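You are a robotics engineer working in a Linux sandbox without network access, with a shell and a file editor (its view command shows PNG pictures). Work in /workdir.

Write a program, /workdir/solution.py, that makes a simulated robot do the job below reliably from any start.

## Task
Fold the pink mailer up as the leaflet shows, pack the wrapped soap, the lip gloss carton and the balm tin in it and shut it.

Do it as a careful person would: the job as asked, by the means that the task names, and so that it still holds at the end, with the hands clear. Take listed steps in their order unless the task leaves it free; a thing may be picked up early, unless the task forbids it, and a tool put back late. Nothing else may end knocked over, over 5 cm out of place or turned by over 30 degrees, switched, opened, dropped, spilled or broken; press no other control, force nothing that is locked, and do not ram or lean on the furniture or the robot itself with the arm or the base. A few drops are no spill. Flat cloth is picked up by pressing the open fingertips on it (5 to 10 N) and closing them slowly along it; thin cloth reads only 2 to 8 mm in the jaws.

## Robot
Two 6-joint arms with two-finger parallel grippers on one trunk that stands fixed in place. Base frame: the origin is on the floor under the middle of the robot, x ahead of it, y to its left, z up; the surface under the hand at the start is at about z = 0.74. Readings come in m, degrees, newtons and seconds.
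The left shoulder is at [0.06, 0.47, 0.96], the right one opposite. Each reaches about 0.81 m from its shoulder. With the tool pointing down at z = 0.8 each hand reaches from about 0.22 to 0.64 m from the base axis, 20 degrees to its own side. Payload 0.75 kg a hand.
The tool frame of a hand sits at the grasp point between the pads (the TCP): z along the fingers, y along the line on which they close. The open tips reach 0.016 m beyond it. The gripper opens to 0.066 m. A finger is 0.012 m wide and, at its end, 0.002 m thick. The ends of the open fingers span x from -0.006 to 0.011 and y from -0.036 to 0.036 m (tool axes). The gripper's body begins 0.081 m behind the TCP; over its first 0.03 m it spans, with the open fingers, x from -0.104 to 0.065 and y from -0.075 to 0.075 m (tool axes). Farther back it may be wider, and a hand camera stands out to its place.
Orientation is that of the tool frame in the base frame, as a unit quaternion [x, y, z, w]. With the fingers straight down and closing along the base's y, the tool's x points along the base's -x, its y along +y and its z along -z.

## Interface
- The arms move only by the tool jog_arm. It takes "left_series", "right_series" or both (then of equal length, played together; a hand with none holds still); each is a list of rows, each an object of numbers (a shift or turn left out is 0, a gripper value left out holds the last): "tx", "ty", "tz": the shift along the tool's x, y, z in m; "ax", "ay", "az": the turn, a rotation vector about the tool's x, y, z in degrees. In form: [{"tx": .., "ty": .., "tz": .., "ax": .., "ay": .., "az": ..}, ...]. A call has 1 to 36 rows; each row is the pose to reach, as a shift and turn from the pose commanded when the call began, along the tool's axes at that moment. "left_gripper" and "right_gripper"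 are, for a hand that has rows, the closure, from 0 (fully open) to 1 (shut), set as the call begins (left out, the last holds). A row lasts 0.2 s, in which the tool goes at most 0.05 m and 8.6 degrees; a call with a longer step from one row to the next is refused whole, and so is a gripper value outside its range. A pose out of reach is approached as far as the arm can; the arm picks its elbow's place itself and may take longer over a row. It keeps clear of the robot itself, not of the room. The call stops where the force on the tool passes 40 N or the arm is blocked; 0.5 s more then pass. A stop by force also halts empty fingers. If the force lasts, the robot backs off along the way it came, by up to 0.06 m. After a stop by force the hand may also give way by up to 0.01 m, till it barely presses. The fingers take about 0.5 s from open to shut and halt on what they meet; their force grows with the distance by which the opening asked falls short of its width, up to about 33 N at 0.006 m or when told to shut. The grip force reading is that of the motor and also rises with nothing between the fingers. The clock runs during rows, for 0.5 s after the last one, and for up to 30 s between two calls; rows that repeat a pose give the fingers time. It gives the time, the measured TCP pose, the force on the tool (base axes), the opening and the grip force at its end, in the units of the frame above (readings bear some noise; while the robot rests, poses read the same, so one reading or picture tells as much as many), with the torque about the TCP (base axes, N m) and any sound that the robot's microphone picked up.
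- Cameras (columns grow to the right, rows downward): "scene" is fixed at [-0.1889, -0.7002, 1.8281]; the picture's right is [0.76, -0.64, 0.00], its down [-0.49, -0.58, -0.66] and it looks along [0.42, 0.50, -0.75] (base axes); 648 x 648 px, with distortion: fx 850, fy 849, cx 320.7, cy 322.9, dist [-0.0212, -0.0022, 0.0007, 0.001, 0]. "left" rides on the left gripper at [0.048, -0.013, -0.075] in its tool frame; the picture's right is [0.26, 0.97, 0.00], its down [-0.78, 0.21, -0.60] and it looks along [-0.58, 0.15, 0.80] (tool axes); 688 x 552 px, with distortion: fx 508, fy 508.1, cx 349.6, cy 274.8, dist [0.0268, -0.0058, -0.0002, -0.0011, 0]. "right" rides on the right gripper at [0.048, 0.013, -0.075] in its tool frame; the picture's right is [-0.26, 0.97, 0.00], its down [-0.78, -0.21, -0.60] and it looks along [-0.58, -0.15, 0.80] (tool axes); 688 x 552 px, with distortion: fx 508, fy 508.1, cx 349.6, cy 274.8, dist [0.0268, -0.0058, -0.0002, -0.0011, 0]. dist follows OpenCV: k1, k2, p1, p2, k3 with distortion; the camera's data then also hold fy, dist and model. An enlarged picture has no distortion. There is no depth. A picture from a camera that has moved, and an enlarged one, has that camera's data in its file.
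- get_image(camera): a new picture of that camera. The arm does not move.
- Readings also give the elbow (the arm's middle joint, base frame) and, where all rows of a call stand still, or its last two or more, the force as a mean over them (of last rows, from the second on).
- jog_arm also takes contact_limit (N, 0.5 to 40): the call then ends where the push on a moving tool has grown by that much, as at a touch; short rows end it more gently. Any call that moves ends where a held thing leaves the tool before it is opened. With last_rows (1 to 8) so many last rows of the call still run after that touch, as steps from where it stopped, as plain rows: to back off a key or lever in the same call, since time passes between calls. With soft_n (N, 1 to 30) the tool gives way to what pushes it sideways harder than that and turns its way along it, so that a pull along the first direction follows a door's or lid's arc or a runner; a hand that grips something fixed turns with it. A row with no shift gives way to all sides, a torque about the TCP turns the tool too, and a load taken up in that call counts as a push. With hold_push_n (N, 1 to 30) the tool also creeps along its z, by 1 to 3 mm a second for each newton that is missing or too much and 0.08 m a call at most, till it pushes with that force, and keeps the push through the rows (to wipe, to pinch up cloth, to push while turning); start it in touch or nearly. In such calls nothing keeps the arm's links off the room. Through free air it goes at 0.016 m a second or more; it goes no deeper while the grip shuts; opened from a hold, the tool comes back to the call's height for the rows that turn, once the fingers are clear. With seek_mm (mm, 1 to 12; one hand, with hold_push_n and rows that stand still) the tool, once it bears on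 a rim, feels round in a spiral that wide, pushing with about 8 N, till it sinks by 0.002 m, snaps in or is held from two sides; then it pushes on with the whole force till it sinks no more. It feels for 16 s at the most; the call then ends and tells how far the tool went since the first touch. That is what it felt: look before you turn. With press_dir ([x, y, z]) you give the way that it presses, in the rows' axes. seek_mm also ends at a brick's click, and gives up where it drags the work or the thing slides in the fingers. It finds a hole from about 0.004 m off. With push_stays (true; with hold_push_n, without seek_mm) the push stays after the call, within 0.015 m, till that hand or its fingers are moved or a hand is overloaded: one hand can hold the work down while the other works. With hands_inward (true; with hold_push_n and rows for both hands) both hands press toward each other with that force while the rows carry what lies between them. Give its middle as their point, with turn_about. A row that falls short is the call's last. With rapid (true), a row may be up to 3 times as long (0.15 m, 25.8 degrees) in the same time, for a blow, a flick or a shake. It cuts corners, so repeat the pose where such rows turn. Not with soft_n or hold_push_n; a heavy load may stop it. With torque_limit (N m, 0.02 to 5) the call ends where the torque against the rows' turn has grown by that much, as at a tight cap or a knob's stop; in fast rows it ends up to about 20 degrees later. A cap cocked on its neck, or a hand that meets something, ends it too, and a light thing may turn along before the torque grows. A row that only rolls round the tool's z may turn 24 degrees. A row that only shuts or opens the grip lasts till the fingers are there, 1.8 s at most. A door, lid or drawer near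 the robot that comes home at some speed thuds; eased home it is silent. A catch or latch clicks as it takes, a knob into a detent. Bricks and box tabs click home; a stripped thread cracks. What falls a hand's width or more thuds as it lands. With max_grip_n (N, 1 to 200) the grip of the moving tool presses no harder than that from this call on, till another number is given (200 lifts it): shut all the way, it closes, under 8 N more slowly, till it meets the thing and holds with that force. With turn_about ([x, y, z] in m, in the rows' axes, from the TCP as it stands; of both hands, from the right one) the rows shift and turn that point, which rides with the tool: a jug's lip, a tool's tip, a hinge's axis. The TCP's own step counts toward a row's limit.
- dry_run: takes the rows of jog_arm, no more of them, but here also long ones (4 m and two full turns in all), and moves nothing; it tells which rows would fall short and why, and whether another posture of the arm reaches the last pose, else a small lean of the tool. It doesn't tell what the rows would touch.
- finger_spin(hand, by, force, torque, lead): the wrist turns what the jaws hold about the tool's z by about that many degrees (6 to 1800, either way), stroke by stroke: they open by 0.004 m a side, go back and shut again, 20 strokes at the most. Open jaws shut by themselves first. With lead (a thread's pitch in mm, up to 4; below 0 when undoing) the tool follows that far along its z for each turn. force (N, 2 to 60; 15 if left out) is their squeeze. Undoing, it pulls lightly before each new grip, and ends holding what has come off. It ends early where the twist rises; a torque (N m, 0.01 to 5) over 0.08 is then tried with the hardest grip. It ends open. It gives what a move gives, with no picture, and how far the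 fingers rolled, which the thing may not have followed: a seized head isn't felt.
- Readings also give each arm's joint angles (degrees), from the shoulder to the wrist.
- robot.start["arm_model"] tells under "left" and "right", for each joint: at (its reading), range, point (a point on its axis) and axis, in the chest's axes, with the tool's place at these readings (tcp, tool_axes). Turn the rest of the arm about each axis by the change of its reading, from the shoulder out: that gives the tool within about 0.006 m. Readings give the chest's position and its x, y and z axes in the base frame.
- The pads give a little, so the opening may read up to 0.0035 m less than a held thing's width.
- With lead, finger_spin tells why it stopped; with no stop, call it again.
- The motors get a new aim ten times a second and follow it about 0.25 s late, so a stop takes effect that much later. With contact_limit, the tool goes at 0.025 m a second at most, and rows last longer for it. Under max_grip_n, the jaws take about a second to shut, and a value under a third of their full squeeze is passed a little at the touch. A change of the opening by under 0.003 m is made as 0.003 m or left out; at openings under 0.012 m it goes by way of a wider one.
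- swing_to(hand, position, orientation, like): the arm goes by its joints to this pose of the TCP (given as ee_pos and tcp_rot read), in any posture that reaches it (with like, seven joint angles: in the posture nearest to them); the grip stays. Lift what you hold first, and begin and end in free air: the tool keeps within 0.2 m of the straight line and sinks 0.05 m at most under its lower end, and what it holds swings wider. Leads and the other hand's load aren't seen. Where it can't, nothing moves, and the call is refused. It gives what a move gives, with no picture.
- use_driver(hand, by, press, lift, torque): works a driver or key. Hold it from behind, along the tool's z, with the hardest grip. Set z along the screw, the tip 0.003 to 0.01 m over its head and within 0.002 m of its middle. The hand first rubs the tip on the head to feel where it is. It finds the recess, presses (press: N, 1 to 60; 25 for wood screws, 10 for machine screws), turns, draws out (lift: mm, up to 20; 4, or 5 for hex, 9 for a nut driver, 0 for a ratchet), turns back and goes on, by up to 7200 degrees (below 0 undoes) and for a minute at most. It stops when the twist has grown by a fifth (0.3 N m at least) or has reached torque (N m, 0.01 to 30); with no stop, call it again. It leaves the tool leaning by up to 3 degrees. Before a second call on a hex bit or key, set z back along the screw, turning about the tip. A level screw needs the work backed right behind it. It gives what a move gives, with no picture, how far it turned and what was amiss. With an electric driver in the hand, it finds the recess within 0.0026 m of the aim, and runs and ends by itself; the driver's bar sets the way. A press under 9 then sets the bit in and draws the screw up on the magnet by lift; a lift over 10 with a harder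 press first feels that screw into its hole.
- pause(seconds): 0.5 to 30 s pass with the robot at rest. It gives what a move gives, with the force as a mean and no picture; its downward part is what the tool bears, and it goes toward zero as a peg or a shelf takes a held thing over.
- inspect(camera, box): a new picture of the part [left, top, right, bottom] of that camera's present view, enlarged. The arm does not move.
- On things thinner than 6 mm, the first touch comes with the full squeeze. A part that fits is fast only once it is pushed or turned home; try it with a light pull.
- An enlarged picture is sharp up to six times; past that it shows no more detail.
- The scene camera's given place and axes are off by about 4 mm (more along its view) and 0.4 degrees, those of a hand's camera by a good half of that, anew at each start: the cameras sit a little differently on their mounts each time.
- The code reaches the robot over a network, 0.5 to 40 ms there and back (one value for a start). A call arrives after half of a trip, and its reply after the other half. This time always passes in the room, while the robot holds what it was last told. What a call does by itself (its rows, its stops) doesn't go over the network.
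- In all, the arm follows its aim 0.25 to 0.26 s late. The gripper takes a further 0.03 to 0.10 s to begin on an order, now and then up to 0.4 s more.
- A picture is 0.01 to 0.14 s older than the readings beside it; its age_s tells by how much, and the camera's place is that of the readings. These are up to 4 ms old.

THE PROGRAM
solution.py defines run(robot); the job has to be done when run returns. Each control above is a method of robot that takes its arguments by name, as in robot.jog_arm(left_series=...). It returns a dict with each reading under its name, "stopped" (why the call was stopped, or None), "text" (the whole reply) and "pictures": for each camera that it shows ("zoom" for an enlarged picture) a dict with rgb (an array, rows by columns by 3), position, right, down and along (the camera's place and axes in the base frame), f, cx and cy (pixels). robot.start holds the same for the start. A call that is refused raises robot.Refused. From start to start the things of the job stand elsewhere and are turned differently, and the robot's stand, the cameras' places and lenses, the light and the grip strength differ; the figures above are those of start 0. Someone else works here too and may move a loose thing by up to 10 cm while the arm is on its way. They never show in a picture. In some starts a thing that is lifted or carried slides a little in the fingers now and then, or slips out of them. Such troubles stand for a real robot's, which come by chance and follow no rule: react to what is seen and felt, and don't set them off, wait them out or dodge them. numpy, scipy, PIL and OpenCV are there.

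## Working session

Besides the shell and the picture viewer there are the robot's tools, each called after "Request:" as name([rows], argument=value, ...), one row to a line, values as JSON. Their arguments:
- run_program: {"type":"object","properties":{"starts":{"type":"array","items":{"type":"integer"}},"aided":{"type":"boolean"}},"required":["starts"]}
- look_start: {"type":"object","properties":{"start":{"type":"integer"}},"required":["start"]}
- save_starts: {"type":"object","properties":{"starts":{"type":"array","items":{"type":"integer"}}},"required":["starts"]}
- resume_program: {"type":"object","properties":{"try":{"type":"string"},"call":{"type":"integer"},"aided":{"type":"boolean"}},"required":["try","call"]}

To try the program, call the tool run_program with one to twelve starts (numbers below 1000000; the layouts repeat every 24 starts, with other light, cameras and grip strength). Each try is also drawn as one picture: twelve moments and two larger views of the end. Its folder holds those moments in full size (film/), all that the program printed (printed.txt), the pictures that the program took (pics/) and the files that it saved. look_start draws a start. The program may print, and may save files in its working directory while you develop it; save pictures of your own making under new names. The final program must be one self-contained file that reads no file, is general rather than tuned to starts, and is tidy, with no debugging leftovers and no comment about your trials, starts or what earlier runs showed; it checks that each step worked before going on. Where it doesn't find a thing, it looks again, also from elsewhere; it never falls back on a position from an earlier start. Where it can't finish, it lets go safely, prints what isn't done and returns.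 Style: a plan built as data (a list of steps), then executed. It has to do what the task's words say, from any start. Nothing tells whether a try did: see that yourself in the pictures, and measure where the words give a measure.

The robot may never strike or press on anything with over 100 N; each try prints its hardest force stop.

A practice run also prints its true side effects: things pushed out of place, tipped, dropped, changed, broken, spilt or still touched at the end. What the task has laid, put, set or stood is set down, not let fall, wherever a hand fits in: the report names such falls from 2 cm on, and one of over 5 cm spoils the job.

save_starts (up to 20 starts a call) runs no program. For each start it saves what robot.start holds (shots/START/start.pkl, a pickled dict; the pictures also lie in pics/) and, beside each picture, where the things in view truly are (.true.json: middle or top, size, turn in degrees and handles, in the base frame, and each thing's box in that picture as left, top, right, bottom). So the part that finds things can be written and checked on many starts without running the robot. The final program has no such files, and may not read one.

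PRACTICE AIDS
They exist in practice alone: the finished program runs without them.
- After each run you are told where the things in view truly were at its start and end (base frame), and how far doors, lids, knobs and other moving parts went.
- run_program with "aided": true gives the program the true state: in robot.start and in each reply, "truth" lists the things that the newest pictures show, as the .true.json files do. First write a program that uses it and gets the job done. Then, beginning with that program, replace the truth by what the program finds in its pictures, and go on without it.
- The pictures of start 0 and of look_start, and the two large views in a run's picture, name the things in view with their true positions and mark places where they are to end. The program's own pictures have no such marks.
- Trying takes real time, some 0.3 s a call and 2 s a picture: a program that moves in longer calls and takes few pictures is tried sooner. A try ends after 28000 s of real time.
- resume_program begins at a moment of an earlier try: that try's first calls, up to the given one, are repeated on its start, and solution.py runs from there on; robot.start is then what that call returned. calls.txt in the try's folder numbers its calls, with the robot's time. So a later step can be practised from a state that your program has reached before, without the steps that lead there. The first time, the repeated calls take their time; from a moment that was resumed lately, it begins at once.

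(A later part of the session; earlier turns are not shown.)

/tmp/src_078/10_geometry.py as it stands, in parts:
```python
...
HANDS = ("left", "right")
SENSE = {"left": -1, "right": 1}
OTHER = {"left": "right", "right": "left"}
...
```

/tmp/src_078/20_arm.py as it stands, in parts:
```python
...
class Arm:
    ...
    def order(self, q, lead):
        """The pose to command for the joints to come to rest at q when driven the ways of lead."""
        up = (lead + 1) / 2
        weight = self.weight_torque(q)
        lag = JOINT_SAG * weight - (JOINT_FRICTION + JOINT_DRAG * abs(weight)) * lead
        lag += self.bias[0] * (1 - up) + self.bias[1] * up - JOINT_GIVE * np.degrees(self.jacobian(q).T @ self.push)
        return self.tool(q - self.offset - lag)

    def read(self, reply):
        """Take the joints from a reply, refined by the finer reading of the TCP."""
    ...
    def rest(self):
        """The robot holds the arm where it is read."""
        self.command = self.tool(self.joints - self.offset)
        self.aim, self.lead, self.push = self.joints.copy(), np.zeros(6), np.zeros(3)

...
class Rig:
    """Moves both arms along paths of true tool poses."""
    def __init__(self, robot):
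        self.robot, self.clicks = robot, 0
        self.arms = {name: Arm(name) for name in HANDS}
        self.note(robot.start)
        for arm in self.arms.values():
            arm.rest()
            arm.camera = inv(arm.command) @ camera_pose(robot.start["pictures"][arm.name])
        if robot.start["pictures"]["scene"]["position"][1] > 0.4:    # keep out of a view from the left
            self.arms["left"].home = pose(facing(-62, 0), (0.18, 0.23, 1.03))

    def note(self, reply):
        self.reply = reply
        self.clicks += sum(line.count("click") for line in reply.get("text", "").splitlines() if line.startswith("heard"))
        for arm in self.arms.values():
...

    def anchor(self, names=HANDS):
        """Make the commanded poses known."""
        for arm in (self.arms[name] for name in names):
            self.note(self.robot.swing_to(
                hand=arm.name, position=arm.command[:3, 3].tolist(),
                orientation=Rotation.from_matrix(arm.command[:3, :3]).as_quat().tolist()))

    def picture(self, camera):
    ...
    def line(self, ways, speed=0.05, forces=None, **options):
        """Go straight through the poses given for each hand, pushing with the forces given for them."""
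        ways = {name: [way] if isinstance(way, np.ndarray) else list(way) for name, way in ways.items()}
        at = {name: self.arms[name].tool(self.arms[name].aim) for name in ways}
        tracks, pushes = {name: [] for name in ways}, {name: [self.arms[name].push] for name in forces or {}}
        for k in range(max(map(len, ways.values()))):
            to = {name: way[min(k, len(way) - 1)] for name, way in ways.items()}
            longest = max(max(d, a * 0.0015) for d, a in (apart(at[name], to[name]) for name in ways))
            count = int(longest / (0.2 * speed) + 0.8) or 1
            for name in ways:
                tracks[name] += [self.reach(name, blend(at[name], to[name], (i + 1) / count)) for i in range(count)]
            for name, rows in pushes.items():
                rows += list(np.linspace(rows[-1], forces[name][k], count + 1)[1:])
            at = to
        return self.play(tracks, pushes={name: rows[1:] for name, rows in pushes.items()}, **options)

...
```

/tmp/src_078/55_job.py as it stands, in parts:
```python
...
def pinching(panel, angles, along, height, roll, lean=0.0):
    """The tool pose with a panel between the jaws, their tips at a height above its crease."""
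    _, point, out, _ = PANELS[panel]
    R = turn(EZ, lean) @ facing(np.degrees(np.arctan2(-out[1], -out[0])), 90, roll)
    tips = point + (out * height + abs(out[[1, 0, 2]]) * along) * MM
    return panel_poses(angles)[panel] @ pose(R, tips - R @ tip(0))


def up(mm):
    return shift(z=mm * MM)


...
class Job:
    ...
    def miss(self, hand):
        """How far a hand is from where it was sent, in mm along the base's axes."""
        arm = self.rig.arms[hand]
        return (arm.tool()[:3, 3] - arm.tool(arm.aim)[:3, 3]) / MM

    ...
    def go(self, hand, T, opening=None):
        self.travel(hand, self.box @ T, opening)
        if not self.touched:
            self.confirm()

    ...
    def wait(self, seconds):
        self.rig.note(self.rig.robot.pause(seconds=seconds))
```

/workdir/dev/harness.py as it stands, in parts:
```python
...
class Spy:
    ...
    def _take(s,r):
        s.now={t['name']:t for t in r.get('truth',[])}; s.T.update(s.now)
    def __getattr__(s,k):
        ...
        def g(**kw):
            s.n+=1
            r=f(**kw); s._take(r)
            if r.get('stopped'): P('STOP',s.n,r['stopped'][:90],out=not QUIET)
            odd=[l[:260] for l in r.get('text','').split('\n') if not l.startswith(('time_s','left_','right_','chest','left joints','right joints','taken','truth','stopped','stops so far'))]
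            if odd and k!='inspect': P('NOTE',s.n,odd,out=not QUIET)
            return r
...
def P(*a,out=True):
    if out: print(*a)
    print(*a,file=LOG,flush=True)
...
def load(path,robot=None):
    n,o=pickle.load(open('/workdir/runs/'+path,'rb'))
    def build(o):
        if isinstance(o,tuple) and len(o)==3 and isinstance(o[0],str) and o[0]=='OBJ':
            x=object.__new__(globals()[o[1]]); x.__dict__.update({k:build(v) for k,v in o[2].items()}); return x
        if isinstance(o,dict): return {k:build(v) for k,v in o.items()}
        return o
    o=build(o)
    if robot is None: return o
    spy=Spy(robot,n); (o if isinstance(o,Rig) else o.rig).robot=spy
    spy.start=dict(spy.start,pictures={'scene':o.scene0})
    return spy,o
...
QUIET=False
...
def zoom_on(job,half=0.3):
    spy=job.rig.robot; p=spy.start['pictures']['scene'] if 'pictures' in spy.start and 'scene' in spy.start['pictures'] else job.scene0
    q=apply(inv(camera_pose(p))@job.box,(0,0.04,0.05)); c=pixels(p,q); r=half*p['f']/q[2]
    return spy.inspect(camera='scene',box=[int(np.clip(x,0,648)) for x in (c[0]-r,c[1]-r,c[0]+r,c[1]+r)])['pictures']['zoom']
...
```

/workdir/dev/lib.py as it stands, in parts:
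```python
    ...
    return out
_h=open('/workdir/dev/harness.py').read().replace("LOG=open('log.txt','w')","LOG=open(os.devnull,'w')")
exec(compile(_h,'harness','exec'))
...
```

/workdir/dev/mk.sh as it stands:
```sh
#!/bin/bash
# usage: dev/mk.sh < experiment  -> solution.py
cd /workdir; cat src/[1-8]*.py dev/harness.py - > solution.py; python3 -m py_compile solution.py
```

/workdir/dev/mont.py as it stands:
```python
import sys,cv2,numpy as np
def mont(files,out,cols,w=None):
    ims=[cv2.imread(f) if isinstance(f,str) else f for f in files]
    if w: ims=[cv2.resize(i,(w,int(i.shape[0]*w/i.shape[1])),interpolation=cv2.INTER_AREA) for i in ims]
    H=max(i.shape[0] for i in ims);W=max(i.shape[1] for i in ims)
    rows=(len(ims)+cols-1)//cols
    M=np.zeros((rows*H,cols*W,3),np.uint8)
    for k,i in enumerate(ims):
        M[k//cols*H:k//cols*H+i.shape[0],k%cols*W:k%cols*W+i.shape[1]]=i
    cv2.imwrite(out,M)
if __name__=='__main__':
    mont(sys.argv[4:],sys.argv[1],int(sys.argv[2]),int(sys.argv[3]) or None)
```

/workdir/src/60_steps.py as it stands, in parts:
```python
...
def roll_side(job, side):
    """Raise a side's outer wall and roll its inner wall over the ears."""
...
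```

```bash
cd /workdir; sed -n '/CK 9/,$p' runs/077_start6/log.txt | cut -c1-150 | head -40; echo; sed -n '/#29[0-9] /,/CK 8/p' runs/078_start9/log.txt | cut -c1-170; sed -n 296,306p runs/078_start9/calls.txt;  sed -n '/CK 12/,$p' runs/076_start3/log.txt | cut -c1-150
```

```text
CK 9 362
#375 LOOK 0.83 5s at(370,96,-27) err(-0,-0,-0.2) rock 0/0 liw=90/99 lwto=90/80
#375 turn_mailer done l:m[ 1 -0  0] op66 r:m[-1 -3  2] op0 box(-1,-0,-0,z0,t0) bw=89 rlwi=95
#376 found soap [  87.8  435.5 -161.5   90. ] l:m[ 1 -0  0] op66 r:m[-1 -3  2] op0 box(-1,-0,-0,z0,t0) 
#378 close soap 0.77 431 -163 86 l:m[ 0 -0 -0] op66 r:m[ 0 -0  1] op66 box(-1,-0,-0,z0,t0) 
#380 close soap 0.70 431 -164 84 l:m[-0  0 -0] op66 r:m[ 0 -1  1] op66 box(-1,-0,-0,z0,t0) 
#383 gripped l:m[-0  0 -0] op66 r:m[1 2 0] op48 box(-1,-0,-0,z0,t0) 
#386 lowered l:m[-1 -0  0] op66 r:m[-1  1  1] op48 box(-1,-0,-0,z0,t0) 
soap [-25.   3.  12.] 93 0
carton [ 252. -164.   15.] 114 0
tin [ 325. -132.   14.] 114 0
#397 LOOK 0.86 6s at(369,95,-27) err(-0,0,-0.2) rock 0/0 liw=90/99 lwto=90/80
#397 pack done l:m[ 1  0 -0] op66 r:m[-0 -1 -1] op66 box(-1,0,-0,z0,t0) 
CK 10 397
#398 found carton [  87.6  519.8 -170.2   90. ] l:m[ 1  0 -0] op66 r:m[-0 -1 -1] op66 box(-1,0,-0,z0,t0) 
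#400 close carton 0.82 517 -169 86 l:m[ 0  0 -1] op66 r:m[0 1 0] op66 box(-1,0,-0,z0,t0) 
#402 close carton 0.82 544 -159 86 l:m[-0  0 -1] op66 r:m[-0  0  1] op66 box(-1,0,-0,z0,t0) 
#403 TROUBLE something is in the right hand's way l:m[-0  0 -1] op66 r:m[ 4  1 10] op66 box(-1,0,-0,z0,t0) 
#411 LOOK 0.84 6s at(370,95,-27) err(-1,0,-0.2) rock 0/0 liw=90/99 lwto=90/80
#412 found carton [  86.1  546.  -155.7   90. ] l:m[ 1  1 -0] op66 r:m[-1 -2 -0] op66 box(-1,0,-0,z0,t0) 
#414 close carton 0.80 546 -159 88 l:m[ 0  1 -1] op66 r:m[-2  1  1] op66 box(-1,0,-0,z0,t0) 
#416 close carton 0.68 546 -159 88 l:m[-0  1 -1] op66 r:m[0 1 1] op66 box(-1,0,-0,z0,t0) 
#417 TROUBLE something is in the right hand's way l:m[-0  1 -1] op66 r:m[ 5  2 11] op65 box(-1,0,-0,z0,t0) 
#425 LOOK 0.82 6s at(369,95,-27) err(-0,1,-0.2) rock 0/0 liw=90/99 lwto=90/80
#426 found carton [  85.6  546.  -155.7   90. ] l:m[1 1 1] op66 r:m[-1 -2 -1] op66 box(-1,1,-0,z0,t0) 
#428 close carton 0.81 546 -159 88 l:m[1 1 0] op66 r:m[-1  0 -0] op66 box(-1,1,-0,z0,t0) 
#430 close carton 0.67 545 -160 88 l:m[0 1 0] op66 r:m[-0  2  1] op66 box(-1,1,-0,z0,t0) 
#434 gripped l:m[0 1 0] op66 r:m[ 1  2 -0] op21 box(-1,1,-0,z0,t0) 
#437 lowered l:m[0 2 1] op66 r:m[2 2 5] op21 box(-2,1,-0,z0,t0) 
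soap [-49.   2.  12.] 92 0
carton [-7.  3. 12.] 90 0
tin [ 331. -114.   14.] 114 0
#448 LOOK 0.82 6s at(367,96,-28) err(-1,2,0.1) rock 0/0 liw=90/99 lwto=90/80
#448 pack done l:m[0 0 1] op66 r:m[ 1  0 -0] op66 box(-1,2,0,z0,t0) 
CK 11 448
#449 found tin [  87.8  609.9 -155.7    0. ] l:m[0 0 1] op66 r:m[ 1  0 -0] op66 box(-1,2,0,z0,t0) 
#451 close tin 0.93 603 -158 30 l:m[-0  0  1] op66 r:m[-1  1  1] op66 box(-1,2,0,z0,t0) 
#453 close tin 0.89 604 -158 30 l:m[-0  0  1] op66 r:m[1 0 1] op66 box(-1,2,0,z0,t0) 
#456 gripped l:m[-1  0  1] op66 r:m[-0  1 -0] op46 box(-1,2,0,z0,t0) 
#459 lowered l:m[-1  0  1] op66 r:m[2 0 1] op46 box(-1,2,0,z0,t0) 

#293 comb l:m[4 2 8] op9 r:m[ 1  0 -0] op2 box(3,1,-0,z1,t0) liw=100 lwto=80
#301 LOOK 0.95 0s at(376,114,-88) err(2,-2,0.1) rock 0/0 liw=90/99 low=90/90 lwto=90/80
#301 roll_side done l:m[1 1 4] op26 r:m[ 1 -1  2] op30 box(2,-2,0,z0,t0) 
CK 7 301
#302 TROUBLE something is in the right hand's way l:m[1 2 5] op26 r:m[-4  2 17] op40 box(2,-2,0,z0,t0) 
#306 LOOK 0.92 1s at(376,114,-88) err(2,-1,0.1) rock 0/0 liw=90/99 llwi=-4/-4 lwto=90/80
#323 LOOK 0.96 1s at(377,114,-88) err(1,-2,0.1) rock 0/0 liw=90/99 llwi=92/91 lwto=90/80
#323 fold_wing done l:m[0 1 4] op0 r:m[-0 -0  0] op30 box(1,-2,0,z0,t0) llwi=91
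CK 8 323
296 687.1 s jog_arm
297 691.5 s jog_arm
298 696.2 s jog_arm
299 696.2 s inspect
300 702.4 s jog_arm
301 703.2 s swing_to
302 704.9 s jog_arm
303 709.8 s jog_arm
304 709.8 s inspect
305 716.4 s jog_arm
306 716.5 s inspect
CK 12 398
NOTE 405 ['the left forearm leant on something, up to 7 N']
NOTE 406 ['the left forearm leant on something, up to 7 N']
#410 LOOK 0.90 1s at(380,102,-27) err(-2,-2,-0.5) rock 0/0 bw=95/90 l=-6/1 liw=90/98 lwto=90/81 tuf=62/59
#410 crease_tuck done l:m[0 0 2] op30 r:m[-2 -2  1] op55 box(-2,-2,-0,z0,t0) l=1 tuf=59
STOP 417 stopped in row 3 (left hand): the held thing left the tool; the commanded pose is now the 
#424 in l:m[-0 -0 -1] op32 r:m[-2 -2  2] op55 box(-2,-1,-0,z0,t0) l=77 tuf=112
#434 LOOK 0.94 1s at(379,96,-28) err(-2,-1,0.2) rock 0/0 l=92/91 liw=90/98 lwto=90/81
#434 shut_lid done l:m[0 1 1] op66 r:m[-2 -2  2] op55 box(-3,-2,0,z0,t0) l=91
CK 13 434
soap [-47.   6.  12.] -91 0
carton [-8.  6. 12.] -91 0
tin [44.  4. 11.] -100 0
#435 end ([0.368, 0.101, 0.741], -26.0, 0) bw=91 l=91 lbe=90 lfe=90 liw=98 llwi=90 low=90 lwto=81
```

```bash
cd /workdir; cat > /tmp/e2.py <<'EOF'
def run(robot):
    spy,job=load('078_start9/ck_7.pkl',robot)
    side='left'; sense, holder = SENSE[side], OTHER[side]
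    grip = pinching("front wall", {"front wall": 90}, -sense * 12, 28, -90 * sense, -20 * sense)
    arm=job.rig.arms['right']; P(arm.bias,arm.lead,arm.push, arm.aim, arm.joints)
    try: job.go(holder, up(55) @ grip, opening=40)
    except Trouble as e: P(e)
    P(job.rig.reply['text'][:900]); P(arm.bias,arm.lead,arm.push, arm.aim, arm.joints, job.miss('right'))
    job.wait(2); P(arm.joints,job.miss('right')); zoom_on(job)
EOF
dev/mk.sh < /tmp/e2.py
```

```text
(no output)
```

Request:
resume_program(try="078_start9", call=299, aided=true)

```text
start 9: the program ran to its end; ended at 706 s after 3 calls; force stops 0; side effects: none; picture: runs/083_start9/film.png
truly, at the start (base frame, m): pink mailer middle [0.357, 0.155, 0.741], turned -78.0 degrees; wrapped soap middle [0.314, -0.269, 0.755], turned 53.0 degrees; pink mailer inside top [0.361, 0.156, 0.743], turned -78.0 degrees; lip gloss carton middle [0.381, -0.32, 0.755], turned 53.0 degrees; balm tin middle [0.445, -0.369, 0.754], turned 53.0 degrees; project board middle [0.381, -0.32, 0.743], turned 53.0 degrees; pink mailer right front ear middle [0.294, 0.023, 0.741], turned to -0.0 degrees (shut 90.0, open 0.0); pink mailer front wall middle [0.269, 0.136, 0.741], turned to 0.0 degrees (shut 90.0, open 0.0); pink mailer right outer wall middle [0.384, 0.033, 0.741], turned to -0.0 degrees (shut 90.0, open 0.0); pink mailer right wall top middle [0.391, -0.001, 0.741], turned to 0.0 degrees (shut 90.0, open 0.0); pink mailer right inner wall middle [0.398, -0.034, 0.741], turned to 0.0 degrees (shut 90.0, open 0.0); pink mailer right back ear middle [0.469, 0.061, 0.741], turned to 0.0 degrees (shut 90.0, open 0.0); pink mailer back wall middle [0.446, 0.174, 0.741], turned to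 -0.0 degrees (shut 90.0, open 0.0); pink mailer left front ear middle [0.245, 0.25, 0.741], turned to -0.0 degrees (shut 90.0, open 0.0); pink mailer left outer wall middle [0.331, 0.277, 0.741], turned to -0.0 degrees (shut 90.0, open 0.0); pink mailer left wall top middle [0.323, 0.312, 0.741], turned to 0.0 degrees (shut 90.0, open 0.0)
truly, at the end (base frame, m): pink mailer middle [0.386, 0.113, 0.741], turned -84.0 degrees; wrapped soap middle [0.314, -0.269, 0.755], turned 53.0 degrees; pink mailer inside top [0.39, 0.113, 0.743], turned -84.0 degrees; lip gloss carton middle [0.381, -0.32, 0.755], turned 53.0 degrees; balm tin middle [0.445, -0.369, 0.754], turned 53.0 degrees; pink mailer front wall middle [0.328, 0.107, 0.773], turned to 90.8 degrees (shut 90.0, open 0.0); pink mailer lid middle [0.448, 0.119, 0.862], turned to 0.0 degrees (shut 90.0, open 0.0); pink mailer right wall top middle [0.394, 0.023, 0.805], turned to 77.2 degrees (shut 90.0, open 0.0); pink mailer left wall top middle [0.377, 0.203, 0.805], turned to 81.1 degrees (shut 90.0, open 0.0); pink mailer right front ear middle [0.362, 0.02, 0.771], turned to 89.5 degrees (shut 90.0, open 0.0); pink mailer right inner wall middle [0.394, 0.027, 0.775], turned to 102.0 degrees (shut 90.0, open 0.0); pink mailer left front ear middle [0.345, 0.2, 0.771], turned to 89.5 degrees (shut 90.0, open 0.0); pink mailer tuck flap middle [0.451, 0.119, 0.947], turned to 1.1 degrees (shut 90.0, open 0.0); pink mailer right outer wall middle [0.395, 0.02, 0.773], turned to 89.7 degrees (shut 90.0, open 0.0); pink mailer left inner wall middle [0.378, 0.199, 0.775], turned to 98.1 degrees (shut 90.0, open 0.0); pink mailer left outer wall middle [0.377, 0.206, 0.773], turned to 89.6 degrees (shut 90.0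, open 0.0)
truly, parts that move: pink mailer right front ear turns from 90 (shut) to 0 (open) degrees: -0 at the start, -4.1 to 145.5 on the way, 89.5 at the end; pink mailer front wall turns from 90 (shut) to 0 (open) degrees: 0 at the start, 0 to 137.6 on the way, 90.8 at the end; pink mailer right outer wall turns from 90 (shut) to 0 (open) degrees: -0 at the start, -0.1 to 90.4 on the way, 89.7 at the end; pink mailer right wall top turns from 90 (shut) to 0 (open) degrees: 0 at the start, 0 to 78.6 on the way, 77.2 at the end; pink mailer right inner wall turns from 90 (shut) to 0 (open) degrees: 0 at the start, 0 to 107 on the way, 102 at the end; pink mailer right back ear turns from 90 (shut) to 0 (open) degrees: 0 at the start, -13.7 to 146 on the way, 89.5 at the end; pink mailer back wall turns from 90 (shut) to 0 (open) degrees: -0 at the start, -0.1 to 142.6 on the way, 88.1 at the end; pink mailer left front ear turns from 90 (shut) to 0 (open) degrees: -0 at the start, -4.1 to 151.6 on the way, 89.5 at the end
[[-0.5 -0.5 -0.   0.5 -0.  -0.5]
 [-0.  -0.   0.3  0.  -0.2 -0. ]] [-1. -1.  1. -1.  1. -1.] [0. 0. 0.] [ 10.9 -16.5 119.   -0.   77.5  10.9] [  9.8 -17.4 119.4   1.4  77.2   9.8]
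something is in the right hand's way
time_s: 703.9
left_ee_pos: [0.3274, 0.4739, 1.002]
left_tcp_rot: [-0.04, 0.999, 0.021, 0.014]
left_ft_force: [4.7, 0.5, -2.8]
left_torque: [0.03, -0.2, -0.01]
left_opening: 0.0262
left_grasp_force: 0.0
left_joint angles: [1.0, -17.1, 0.0, 119.1, -2.6, 76.5, 6.2]
left_elbow: [0.029, 0.471, 1.2639]
right_ee_pos: [0.3199, 0.1083, 0.8783]
right_tcp_rot: [0.682, 0.698, 0.171, -0.137]
right_ft_force: [-8.1, -17.6, 0.7]
right_torque: [-0.32, 0.07, 0.07]
right_opening: 0.04
right_grasp_force: 0.1
right_joint angles: [63.0, 47.0, 0.0, 54.9, 11.0, 54.7, 147.1]
right_elbow: [0.1779, -0.238, 1.1209]
right joints allow a turn about the tool's z of: [20.0, -320.0]
chest position: [0.0002, -0.0001, 0.9602]
chest axes: [[1.0, 0.0, 0.0], [0.0, 1.0, 0.0], [0.0, 0.0, 1.0]]
[[-0.1 -0.  -0.3  0.3 -0.5 -0. ]
 [ 0.  -0.5  0.  -0.1 -0.1  0.3]] [ 1.  1. -1.  1. -1.  1.] [0. 0. 0.] [ 62.1  50.2  55.4  11.8  57.5 144.8] [ 62.2  47.1  55.1  11.7  56.9 145.2] [ 4.4  8.  36.9]
[ 62.2  47.1  54.9  11.7  56.9 145.2] [ 4.6  8.4 37.1]
```

```bash
cd /workdir; ls runs/083_start9/pics runs/083_start9/film; python3 dev/mont.py /tmp/m.png 2 700 runs/083_start9/pics/*zoom.png runs/083_start9/film/*end*
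```

```text
runs/083_start9/film:
00_0s.png
01_29s.png
02_68s.png
03_97s.png
04_126s.png
05_165s.png
06_221s.png
07_284s.png
08_361s.png
09_455s.png
10_601s.png
11_706s.png

runs/083_start9/pics:
345_zoom.json
345_zoom.png
349_zoom.json
349_zoom.png[ WARN:0@0.033] global loadsave.cpp:275 findDecoder imread_('runs/083_start9/film/*end*'): can't open/read file: check file path/integrity
Traceback (most recent call last):
  File "/workdir/dev/mont.py", line 12, in <module>
    mont(sys.argv[4:],sys.argv[1],int(sys.argv[2]),int(sys.argv[3]) or None)
    ~~~~^^^^^^^^^^^^^^^^^^^^^^^^^^^^^^^^^^^^^^^^^^^^^^^^^^^^^^^^^^^^^^^^^^^^
  File "/workdir/dev/mont.py", line 4, in mont
    if w: ims=[cv2.resize(i,(w,int(i.shape[0]*w/i.shape[1])),interpolation=cv2.INTER_AREA) for i in ims]
                                   ^^^^^^^
AttributeError: 'NoneType' object has no attribute 'shape'
```

```bash
cd /workdir; python3 dev/mont.py /tmp/m.png 2 700 runs/083_start9/pics/349_zoom.png runs/083_start9/film/11_706s.png
```

```text
(no output)
```

View /tmp/m.png

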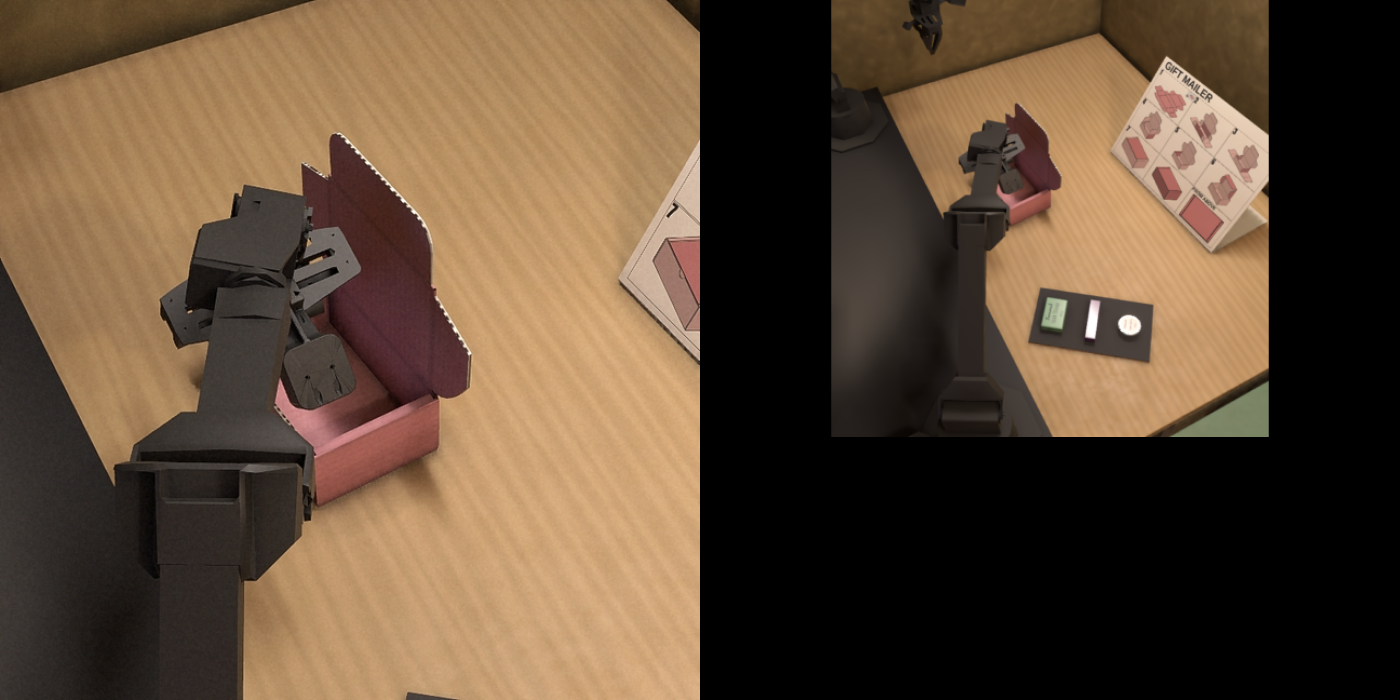

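```bash
cd /workdir; python3 - <<'EOF'
s=open('dev/harness.py').read()
s=s.replace("            r=f(**kw); s._take(r)\n","""            try: r=f(**kw)
            except s.Refused as e:
                s.n-=1; P('REFUSED',s.n,k,kw.get('hand'),str(e)[:300],out=not QUIET); raise
            s._take(r)
""")
open('dev/harness.py','w').write(s)
EOF
for d in runs/07[678]_start*; do a=$(wc -l < $d/calls.txt); b=$(grep " end " $d/log.txt | sed -E 's/#([0-9]+).*/\1/'); echo -n "${d#runs/}:$a/$b "; done; echo; head -3 runs/078_start9/calls.txt; sed -n '/CK 5/,/CK 7/p' runs/078_start9/log.txt | cut -c1-150; grep -n swing runs/078_start9/calls.txt | tr '\n' ' '
```

```text
076_start3:435/435 077_start0:444/444 077_start1:438/438 077_start2:399/399 077_start4:420/420 077_start5:439/439 077_start6:515/515 078_start10:446/446 078_start11:452/452 078_start12:85/85 078_start13:462/462 078_start14:436/436 078_start15:437/437 078_start16:439/439 078_start17:428/428 078_start18:447/447 078_start7:465/465 078_start8:467/467 078_start9:423/425 
1 0.8 s swing_to
2 1.5 s swing_to
3 6.0 s jog_arm
CK 5 206
#215 90 l:m[-2 -1 -1] op2 r:m[-2 -3  3] op0 box(-0,-0,1,z1,t0) fw=92 rfe=89 riw=7 row=84 rwto=8
#222 100 l:m[-3  2 -1] op2 r:m[ 2 -2 -4] op66 box(-3,2,0,z0,t0) riw=51 row=90 rwto=56
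STOP 225 stopped in row 3 (right hand): the held thing left the tool; the commanded pose is now the
STOP 228 stopped in row 2 (right hand): the held thing left the tool; the commanded pose is now the
STOP 232 stopped in row 2 (right hand): the held thing left the tool; the commanded pose is now the
#236 comb l:m[-2  4 -1] op2 r:m[-3  2  7] op12 box(-2,5,1,z1,t0) riw=95 rwto=76
#238 -9 l:m[-2  3 -2] op2 r:m[-1  2  7] op10 box(-2,5,0,z0,t0) riw=109 rwto=71
#240 4 l:m[-1  3 -1] op2 r:m[-0 -0  2] op10 box(-0,4,0,z0,t0) 
NOTE 242 ['heard: click, click']
#242 -9 l:m[-1  3 -2] op2 r:m[ 0 -0  0] op10 box(-0,4,0,z0,t0) riw=101 rwto=80
#250 LOOK 0.94 1s at(372,111,-88) err(2,-0,0.0) rock 0/0 
#250 roll_side done l:m[-0  1  1] op30 r:m[-0  1 -0] op26 box(1,-0,-0,z0,t0) bw=88
CK 6 250
#259 90 l:m[ 1 -2 -1] op0 r:m[ 1 -1  0] op2 box(3,-0,-0,z0,t0) liw=6 low=83 lwto=7
#263 100 l:m[-3 -1 -3] op66 r:m[ 0 -1  0] op2 box(3,-0,-0,z0,t0) liw=11 low=90 lwto=92
STOP 266 stopped in row 3 (left hand): the held thing left the tool; the commanded pose is now the 
#271 comb l:m[ 6 -1  5] op18 r:m[-0 -1  0] op2 box(1,-1,-0,z2,t1) liw=64 lwto=97
#273 -9 l:m[6 0 7] op18 r:m[-0 -0  0] op2 box(2,-0,-0,z0,t0) liw=72 lwto=90
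#275 4 l:m[ 5 -1  5] op17 r:m[-0 -1  0] op2 box(1,-1,-0,z1,t0) lwto=92
#277 -9 l:m[ 6 -0  5] op18 r:m[-0 -1  0] op2 box(1,-1,-0,z0,t0) liw=79 lwto=85
#279 4 l:m[ 5 -0  4] op16 r:m[-0 -1  0] op2 box(1,-1,-0,z1,t0) 
#281 -9 l:m[ 5 -0  5] op16 r:m[-0 -1  0] op2 box(1,-1,-0,z0,t0) liw=89 lwto=78
#283 4 l:m[4 0 4] op15 r:m[-0 -1  0] op2 box(1,-0,-0,z1,t0) 
#285 -9 l:m[2 0 4] op10 r:m[-0 -0 -0] op2 box(2,-0,-0,z0,t0) liw=108 lwto=72
#287 4 l:m[2 0 3] op10 r:m[-0 -1 -0] op2 box(2,-1,-0,z1,t0) liw=105 lwto=75
NOTE 291 ['heard: click, click']
#293 comb l:m[4 2 8] op9 r:m[ 1  0 -0] op2 box(3,1,-0,z1,t0) liw=100 lwto=80
#301 LOOK 0.95 0s at(376,114,-88) err(2,-2,0.1) rock 0/0 liw=90/99 low=90/90 lwto=90/80
#301 roll_side done l:m[1 1 4] op26 r:m[ 1 -1  2] op30 box(2,-2,0,z0,t0) 
CK 7 301
1:1 0.8 s swing_to 2:2 1.5 s swing_to 228:228 563.6 s swing_to 229:229 564.4 s swing_to 232:232 567.6 s swing_to 233:233 568.3 s swing_to 301:301 703.2 s swing_to 375:375 865.5 s swing_to 384:384 875.6 s swing_to 393:393 886.0 s swing_to 402:402 896.1 s swing_to 411:411 906.2 s swing_to 420:420 916.2 s swing_to 
```

```bash
cd /workdir; cat > /tmp/e2.py <<'EOF'
def run(robot):
    spy,job=load('078_start9/ck_6.pkl',robot)
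    _n=Rig.note
    def note(rig,r):
        _n(rig,r)
        if spy.n>258: P(spy.n,r['right_ee_pos'],r['right_ft_force'],r['left_ee_pos'],r['stopped'])
        if spy.n>268: raise SystemExit
    Rig.note=note
    try: roll_side(job,'left')
    except SystemExit: pass
EOF
dev/mk.sh < /tmp/e2.py
```

```text
(no output)
```

Request:
resume_program(try="078_start9", call=249, aided=true)

```text
start 9: the program ran to its end; ended at 633 s after 20 calls; force stops 0; side effects: gift front is still touched; gift left side is still touched; gift left inner is still touched; picture: runs/084_start9/film.png
truly, at the start (base frame, m): pink mailer middle [0.357, 0.155, 0.741], turned -78.0 degrees; wrapped soap middle [0.314, -0.269, 0.755], turned 53.0 degrees; pink mailer inside top [0.361, 0.156, 0.743], turned -78.0 degrees; lip gloss carton middle [0.381, -0.32, 0.755], turned 53.0 degrees; balm tin middle [0.445, -0.369, 0.754], turned 53.0 degrees; project board middle [0.381, -0.32, 0.743], turned 53.0 degrees; pink mailer right front ear middle [0.294, 0.023, 0.741], turned to -0.0 degrees (shut 90.0, open 0.0); pink mailer front wall middle [0.269, 0.136, 0.741], turned to 0.0 degrees (shut 90.0, open 0.0); pink mailer right outer wall middle [0.384, 0.033, 0.741], turned to -0.0 degrees (shut 90.0, open 0.0); pink mailer right wall top middle [0.391, -0.001, 0.741], turned to 0.0 degrees (shut 90.0, open 0.0); pink mailer right inner wall middle [0.398, -0.034, 0.741], turned to 0.0 degrees (shut 90.0, open 0.0); pink mailer right back ear middle [0.469, 0.061, 0.741], turned to 0.0 degrees (shut 90.0, open 0.0); pink mailer back wall middle [0.446, 0.174, 0.741], turned to -0.0 degrees (shut 90.0, open 0.0); pink mailer left front ear middle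 [0.245, 0.25, 0.741], turned to -0.0 degrees (shut 90.0, open 0.0); pink mailer left outer wall middle [0.331, 0.277, 0.741], turned to -0.0 degrees (shut 90.0, open 0.0); pink mailer left wall top middle [0.323, 0.312, 0.741], turned to 0.0 degrees (shut 90.0, open 0.0)
truly, at the end (base frame, m): pink mailer middle [0.375, 0.111, 0.742], turned -88.0 degrees; wrapped soap middle [0.314, -0.269, 0.755], turned 53.0 degrees; pink mailer inside top [0.379, 0.111, 0.743], turned -88.0 degrees; lip gloss carton middle [0.381, -0.32, 0.755], turned 53.0 degrees; balm tin middle [0.445, -0.369, 0.754], turned 53.0 degrees; pink mailer left wall top middle [0.372, 0.2, 0.804], turned to 98.3 degrees (shut 90.0, open 0.0); pink mailer left inner wall middle [0.373, 0.183, 0.776], turned to 53.2 degrees (shut 90.0, open 0.0); pink mailer left outer wall middle [0.372, 0.204, 0.773], turned to 90.3 degrees (shut 90.0, open 0.0); pink mailer left front ear middle [0.34, 0.2, 0.771], turned to 89.8 degrees (shut 90.0, open 0.0); pink mailer front wall middle [0.317, 0.109, 0.773], turned to 91.1 degrees (shut 90.0, open 0.0); pink mailer left back ear middle [0.407, 0.202, 0.774], turned to 89.8 degrees (shut 90.0, open 0.0); pink mailer right front ear middle [0.346, 0.02, 0.771], turned to 89.5 degrees (shut 90.0, open 0.0); pink mailer right inner wall middle [0.378, 0.025, 0.775], turned to 101.8 degrees (shut 90.0, open 0.0); pink mailer right wall top middle [0.378, 0.021, 0.805], turned to 77.3 degrees (shut 90.0, open 0.0); pink mailer right outer wall middle [0.378, 0.018, 0.773], turned to 89.7 degrees (shut 90.0, open 0.0); pink mailer left lid wing middle [0.44, 0.219, 0.862], turned to -3.9 degrees (shut 90.0, open 0.0)
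truly, parts that move: pink mailer right front ear turns from 90 (shut) to 0 (open) degrees: -0 at the start, -4.1 to 145.5 on the way, 89.5 at the end; pink mailer front wall turns from 90 (shut) to 0 (open) degrees: 0 at the start, 0 to 137.6 on the way, 91.1 at the end; pink mailer right outer wall turns from 90 (shut) to 0 (open) degrees: -0 at the start, -0.1 to 90.4 on the way, 89.7 at the end; pink mailer right wall top turns from 90 (shut) to 0 (open) degrees: 0 at the start, 0 to 78.6 on the way, 77.3 at the end; pink mailer right inner wall turns from 90 (shut) to 0 (open) degrees: 0 at the start, 0 to 107 on the way, 101.8 at the end; pink mailer right back ear turns from 90 (shut) to 0 (open) degrees: 0 at the start, -13.7 to 146 on the way, 89.5 at the end; pink mailer back wall turns from 90 (shut) to 0 (open) degrees: -0 at the start, -0.1 to 142.6 on the way, 84.6 at the end; pink mailer left front ear turns from 90 (shut) to 0 (open) degrees: -0 at the start, -4.1 to 151.6 on the way, 89.8 at the end
#258 90 l:m[ 1 -2 -1] op0 r:m[ 0 -0  0] op2 box(2,-0,-0,z0,t0) fw=91 lbe=88 lfe=90 liw=6 llwi=-4 low=83 lwto=7 rfe=90 riw=102 row=90 rwto=77
259 [0.313, 0.0735, 0.7875] [-4.2, -8.6, 17.8] [0.3589, 0.2211, 0.8553] None
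260 [0.3131, 0.0735, 0.7875] [-4.7, -9.0, 16.3] [0.3595, 0.2255, 0.8515] None
261 [0.3131, 0.0735, 0.7875] [-4.6, -7.8, 17.6] [0.3596, 0.2304, 0.847] None
262 [0.3132, 0.0735, 0.7875] [-3.7, -6.0, 17.0] [0.3586, 0.1894, 0.8124] None
#262 100 l:m[-3 -1 -2] op66 r:m[ 0 -0  0] op2 box(2,-0,-0,z0,t0) liw=17 low=90 lwto=84
263 [0.3132, 0.0736, 0.7875] [-0.2, 0.6, 18.5] [0.3576, 0.1854, 0.8019] None
264 [0.3132, 0.0735, 0.7875] [0.6, 0.1, 17.3] [0.3618, 0.1751, 0.8022] None
STOP 265 stopped in row 3 (left hand): the held thing left the tool; the commanded pose is now the 
265 [0.3133, 0.0731, 0.788] [-3.9, -5.7, -0.3] [0.3619, 0.1792, 0.7982] stopped in row 3 (left hand): the held thing left the tool; the commanded pose is now the measured one
REFUSED 265 swing_to left it found no way there; nothing moved
266 [0.3132, 0.0732, 0.7879] [-0.9, 0.0, 9.3] [0.362, 0.1791, 0.7983] None
STOP 267 stopped in row 2 (left hand): the held thing left the tool; the commanded pose is now the 
267 [0.3136, 0.0729, 0.788] [-2.9, -5.3, -1.6] [0.3629, 0.1832, 0.7962] stopped in row 2 (left hand): the held thing left the tool; the commanded pose is now the measured one
268 [0.3135, 0.0729, 0.788] [-3.1, -4.7, -0.1] [0.3625, 0.1834, 0.7961] None
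269 [0.3136, 0.0729, 0.7881] [1.8, 3.2, -2.2] [0.3628, 0.1832, 0.7963] None
```

```bash
cd /workdir; cat > /tmp/e2.py <<'EOF'
def run(robot):
    spy,job=load('078_start9/ck_7.pkl',robot)
    side='left'; sense, holder = SENSE[side], OTHER[side]
    grip = pinching("front wall", {"front wall": 90}, -sense * 12, 28, -90 * sense, -20 * sense)
    arm=job.rig.arms['right']; P(arm.aim, arm.joints, robot.start['right_ee_pos'],robot.start['right_tcp_rot'],robot.start['time_s'],arm.command[:3,3]*1000,Rotation.from_matrix(arm.command[:3,:3]).as_quat()*1000)
    job.rig.anchor(); P(arm.joints,job.miss('right'),job.miss('left'))
    try: job.go(holder, up(55) @ grip, opening=40)
    except Trouble as e: P(e)
    P(arm.aim, arm.joints, job.miss('right'))
EOF
dev/mk.sh < /tmp/e2.py
```

```text
(no output)
```

Request:
resume_program(try="078_start9", call=299, aided=true)

```text
start 9: the program ran to its end; ended at 705 s after 3 calls; force stops 0; side effects: none; picture: runs/085_start9/film.png
truly, at the start (base frame, m): pink mailer middle [0.357, 0.155, 0.741], turned -78.0 degrees; wrapped soap middle [0.314, -0.269, 0.755], turned 53.0 degrees; pink mailer inside top [0.361, 0.156, 0.743], turned -78.0 degrees; lip gloss carton middle [0.381, -0.32, 0.755], turned 53.0 degrees; balm tin middle [0.445, -0.369, 0.754], turned 53.0 degrees; project board middle [0.381, -0.32, 0.743], turned 53.0 degrees; pink mailer right front ear middle [0.294, 0.023, 0.741], turned to -0.0 degrees (shut 90.0, open 0.0); pink mailer front wall middle [0.269, 0.136, 0.741], turned to 0.0 degrees (shut 90.0, open 0.0); pink mailer right outer wall middle [0.384, 0.033, 0.741], turned to -0.0 degrees (shut 90.0, open 0.0); pink mailer right wall top middle [0.391, -0.001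, 0.741], turned to 0.0 degrees (shut 90.0, open 0.0); pink mailer right inner wall middle [0.398, -0.034, 0.741], turned to 0.0 degrees (shut 90.0, open 0.0); pink mailer right back ear middle [0.469, 0.061, 0.741], turned to 0.0 degrees (shut 90.0, open 0.0); pink mailer back wall middle [0.446, 0.174, 0.741], turned to -0.0 degrees (shut 90.0, open 0.0); pink mailer left front ear middle [0.245, 0.25, 0.741], turned to -0.0 degrees (shut 90.0, open 0.0); pink mailer left outer wall middle [0.331, 0.277, 0.741], turned to -0.0 degrees (shut 90.0, open 0.0); pink mailer left wall top middle [0.323, 0.312, 0.741], turned to 0.0 degrees (shut 90.0, open 0.0)
truly, at the end (base frame, m): pink mailer middle [0.386, 0.113, 0.741], turned -84.0 degrees; wrapped soap middle [0.314, -0.269, 0.755], turned 53.0 degrees; pink mailer inside top [0.39, 0.113, 0.743], turned -84.0 degrees; lip gloss carton middle [0.381, -0.32, 0.755], turned 53.0 degrees; balm tin middle [0.445, -0.369, 0.754], turned 53.0 degrees; pink mailer front wall middle [0.328, 0.107, 0.773], turned to 90.8 degrees (shut 90.0, open 0.0); pink mailer right wall top middle [0.394, 0.023, 0.805], turned to 77.2 degrees (shut 90.0, open 0.0); pink mailer right front ear middle [0.362, 0.02, 0.771], turned to 89.5 degrees (shut 90.0, open 0.0); pink mailer right inner wall middle [0.394, 0.027, 0.775], turned to 102.0 degrees (shut 90.0, open 0.0); pink mailer right outer wall middle [0.395, 0.02, 0.773], turned to 89.7 degrees (shut 90.0, open 0.0); pink mailer left wall top middle [0.377, 0.203, 0.805], turned to 81.1 degrees (shut 90.0, open 0.0); pink mailer lid middle [0.448, 0.119, 0.862], turned to 0.0 degrees (shut 90.0, open 0.0); pink mailer left inner wall middle [0.378, 0.199, 0.775], turned to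 98.1 degrees (shut 90.0, open 0.0); pink mailer left outer wall middle [0.377, 0.206, 0.773], turned to 89.6 degrees (shut 90.0, open 0.0); pink mailer back wall middle [0.446, 0.119, 0.773], turned to 88.1 degrees (shut 90.0, open 0.0); pink mailer left back ear middle [0.411, 0.206, 0.773], turned to 89.5 degrees (shut 90.0, open 0.0)
truly, parts that move: pink mailer right front ear turns from 90 (shut) to 0 (open) degrees: -0 at the start, -0 to 89.5 on the way, 89.5 at the end; pink mailer front wall turns from 90 (shut) to 0 (open) degrees: 0 at the start, 0 to 90.8 on the way, 90.8 at the end; pink mailer right outer wall turns from 90 (shut) to 0 (open) degrees: -0 at the start, -0 to 89.7 on the way, 89.7 at the end; pink mailer right wall top turns from 90 (shut) to 0 (open) degrees: 0 at the start, 0 to 77.2 on the way, 77.2 at the end; pink mailer right inner wall turns from 90 (shut) to 0 (open) degrees: 0 at the start, 0 to 102 on the way, 102 at the end; pink mailer right back ear turns from 90 (shut) to 0 (open) degrees: 0 at the start, 0 to 0 on the way, 0 at the end; pink mailer back wall turns from 90 (shut) to 0 (open) degrees: -0 at the start, -0 to 88.1 on the way, 88.1 at the end; pink mailer left front ear turns from 90 (shut) to 0 (open) degrees: -0 at the start, -0 to -0 on the way, -0 at the end
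[ 10.9 -16.5 119.   -0.   77.5  10.9] [  9.8 -17.4 119.4   1.4  77.2   9.8] [0.3219, -0.4181, 1.0065] [0.013, 0.999, 0.028, 0.034] 698.1 [ 326.  -418.5 1007.4] [  8.6 999.5  -0.6  31.1]
[ 10.5 -18.  119.9   0.   77.5  10.6] [-4.4 -2.7  2.5] [2.8 0.1 2.5]
[ 62.1  50.2  55.4  11.8  57.5 144.8] [ 62.2  50.3  54.8  11.6  57.9 145.1] [0.5 0.8 2.1]
```

```bash
cd /workdir; python3 - <<'EOF'
s=open('src/20_arm.py').read()
s=s.replace('''        self.robot, self.clicks = robot, 0
''','''        self.robot, self.clicks = robot, 0
        self.adrift = set(HANDS)           # hands whose commanded pose is not known exactly
''')
s=s.replace('''    def anchor(self, names=HANDS):
        """Make the commanded poses known."""
        for arm in (self.arms[name] for name in names):
            self.note(self.robot.swing_to(
                hand=arm.name, position=arm.command[:3, 3].tolist(),
                orientation=Rotation.from_matrix(arm.command[:3, :3]).as_quat().tolist()))
''','''    def anchor(self, name, command=None):
        """Make a hand's commanded pose known; where that is refused, it is left for later."""
        command = self.arms[name].command if command is None else command
        try:
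            self.note(self.robot.swing_to(hand=name, position=command[:3, 3].tolist(),
                                          orientation=Rotation.from_matrix(command[:3, :3]).as_quat().tolist()))
        except self.robot.Refused:
            self.adrift.add(name)
        else:
            self.arms[name].command = command
            self.adrift.discard(name)
''')
s=s.replace('''            arm.rest()
            arm.command = arm.order(arm.aim, arm.lead)
        try:
            self.anchor(names)
        except self.robot.Refused:
            for name in names:
                self.arms[name].rest()
''','''            arm.rest()
        for arm in (self.arms[name] for name in names):
            self.anchor(arm.name, arm.order(arm.aim, arm.lead))
''')
s=s.replace('''        ways = {name: [way] if isinstance(way, np.ndarray) else list(way) for name, way in ways.items()}
        at = {name: self.arms[name].aim for name in ways}
''','''        ways = {name: [way] if isinstance(way, np.ndarray) else list(way) for name, way in ways.items()}
        for name in sorted(self.adrift & set(ways)):
            self.anchor(name)
        at = {name: self.arms[name].aim for name in ways}
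''')
open('src/20_arm.py','w').write(s)
s=open('src/50_survey.py').read()
s=s.replace("    rig.anchor()\n","")
open('src/50_survey.py','w').write(s)
s=open('dev/harness.py').read()
s=s.replace("    spy=Spy(robot,n); (o if","    rig=(o if isinstance(o,Rig) else o.rig); rig.__dict__.setdefault('adrift',set())\n    spy=Spy(robot,n); (o if")
open('dev/harness.py','w').write(s)
EOF
python3 - <<'EOF'
import json,glob
for n in (0,7,12):
    for f in glob.glob(f'/workdir/shots/{n}/pics/*scene.json'): print(n,json.load(open(f))['position'])
EOF
python3 dev/mont.py /tmp/m.png 3 500 shots/{12,7,0,8,10,11}/pics/*scene.png
```

```text
0 [-0.1889, -0.7002, 1.8281]
7 [0.167, 0.6209, 1.5162]
12 [-0.2589, -0.2296, 1.5326]
```

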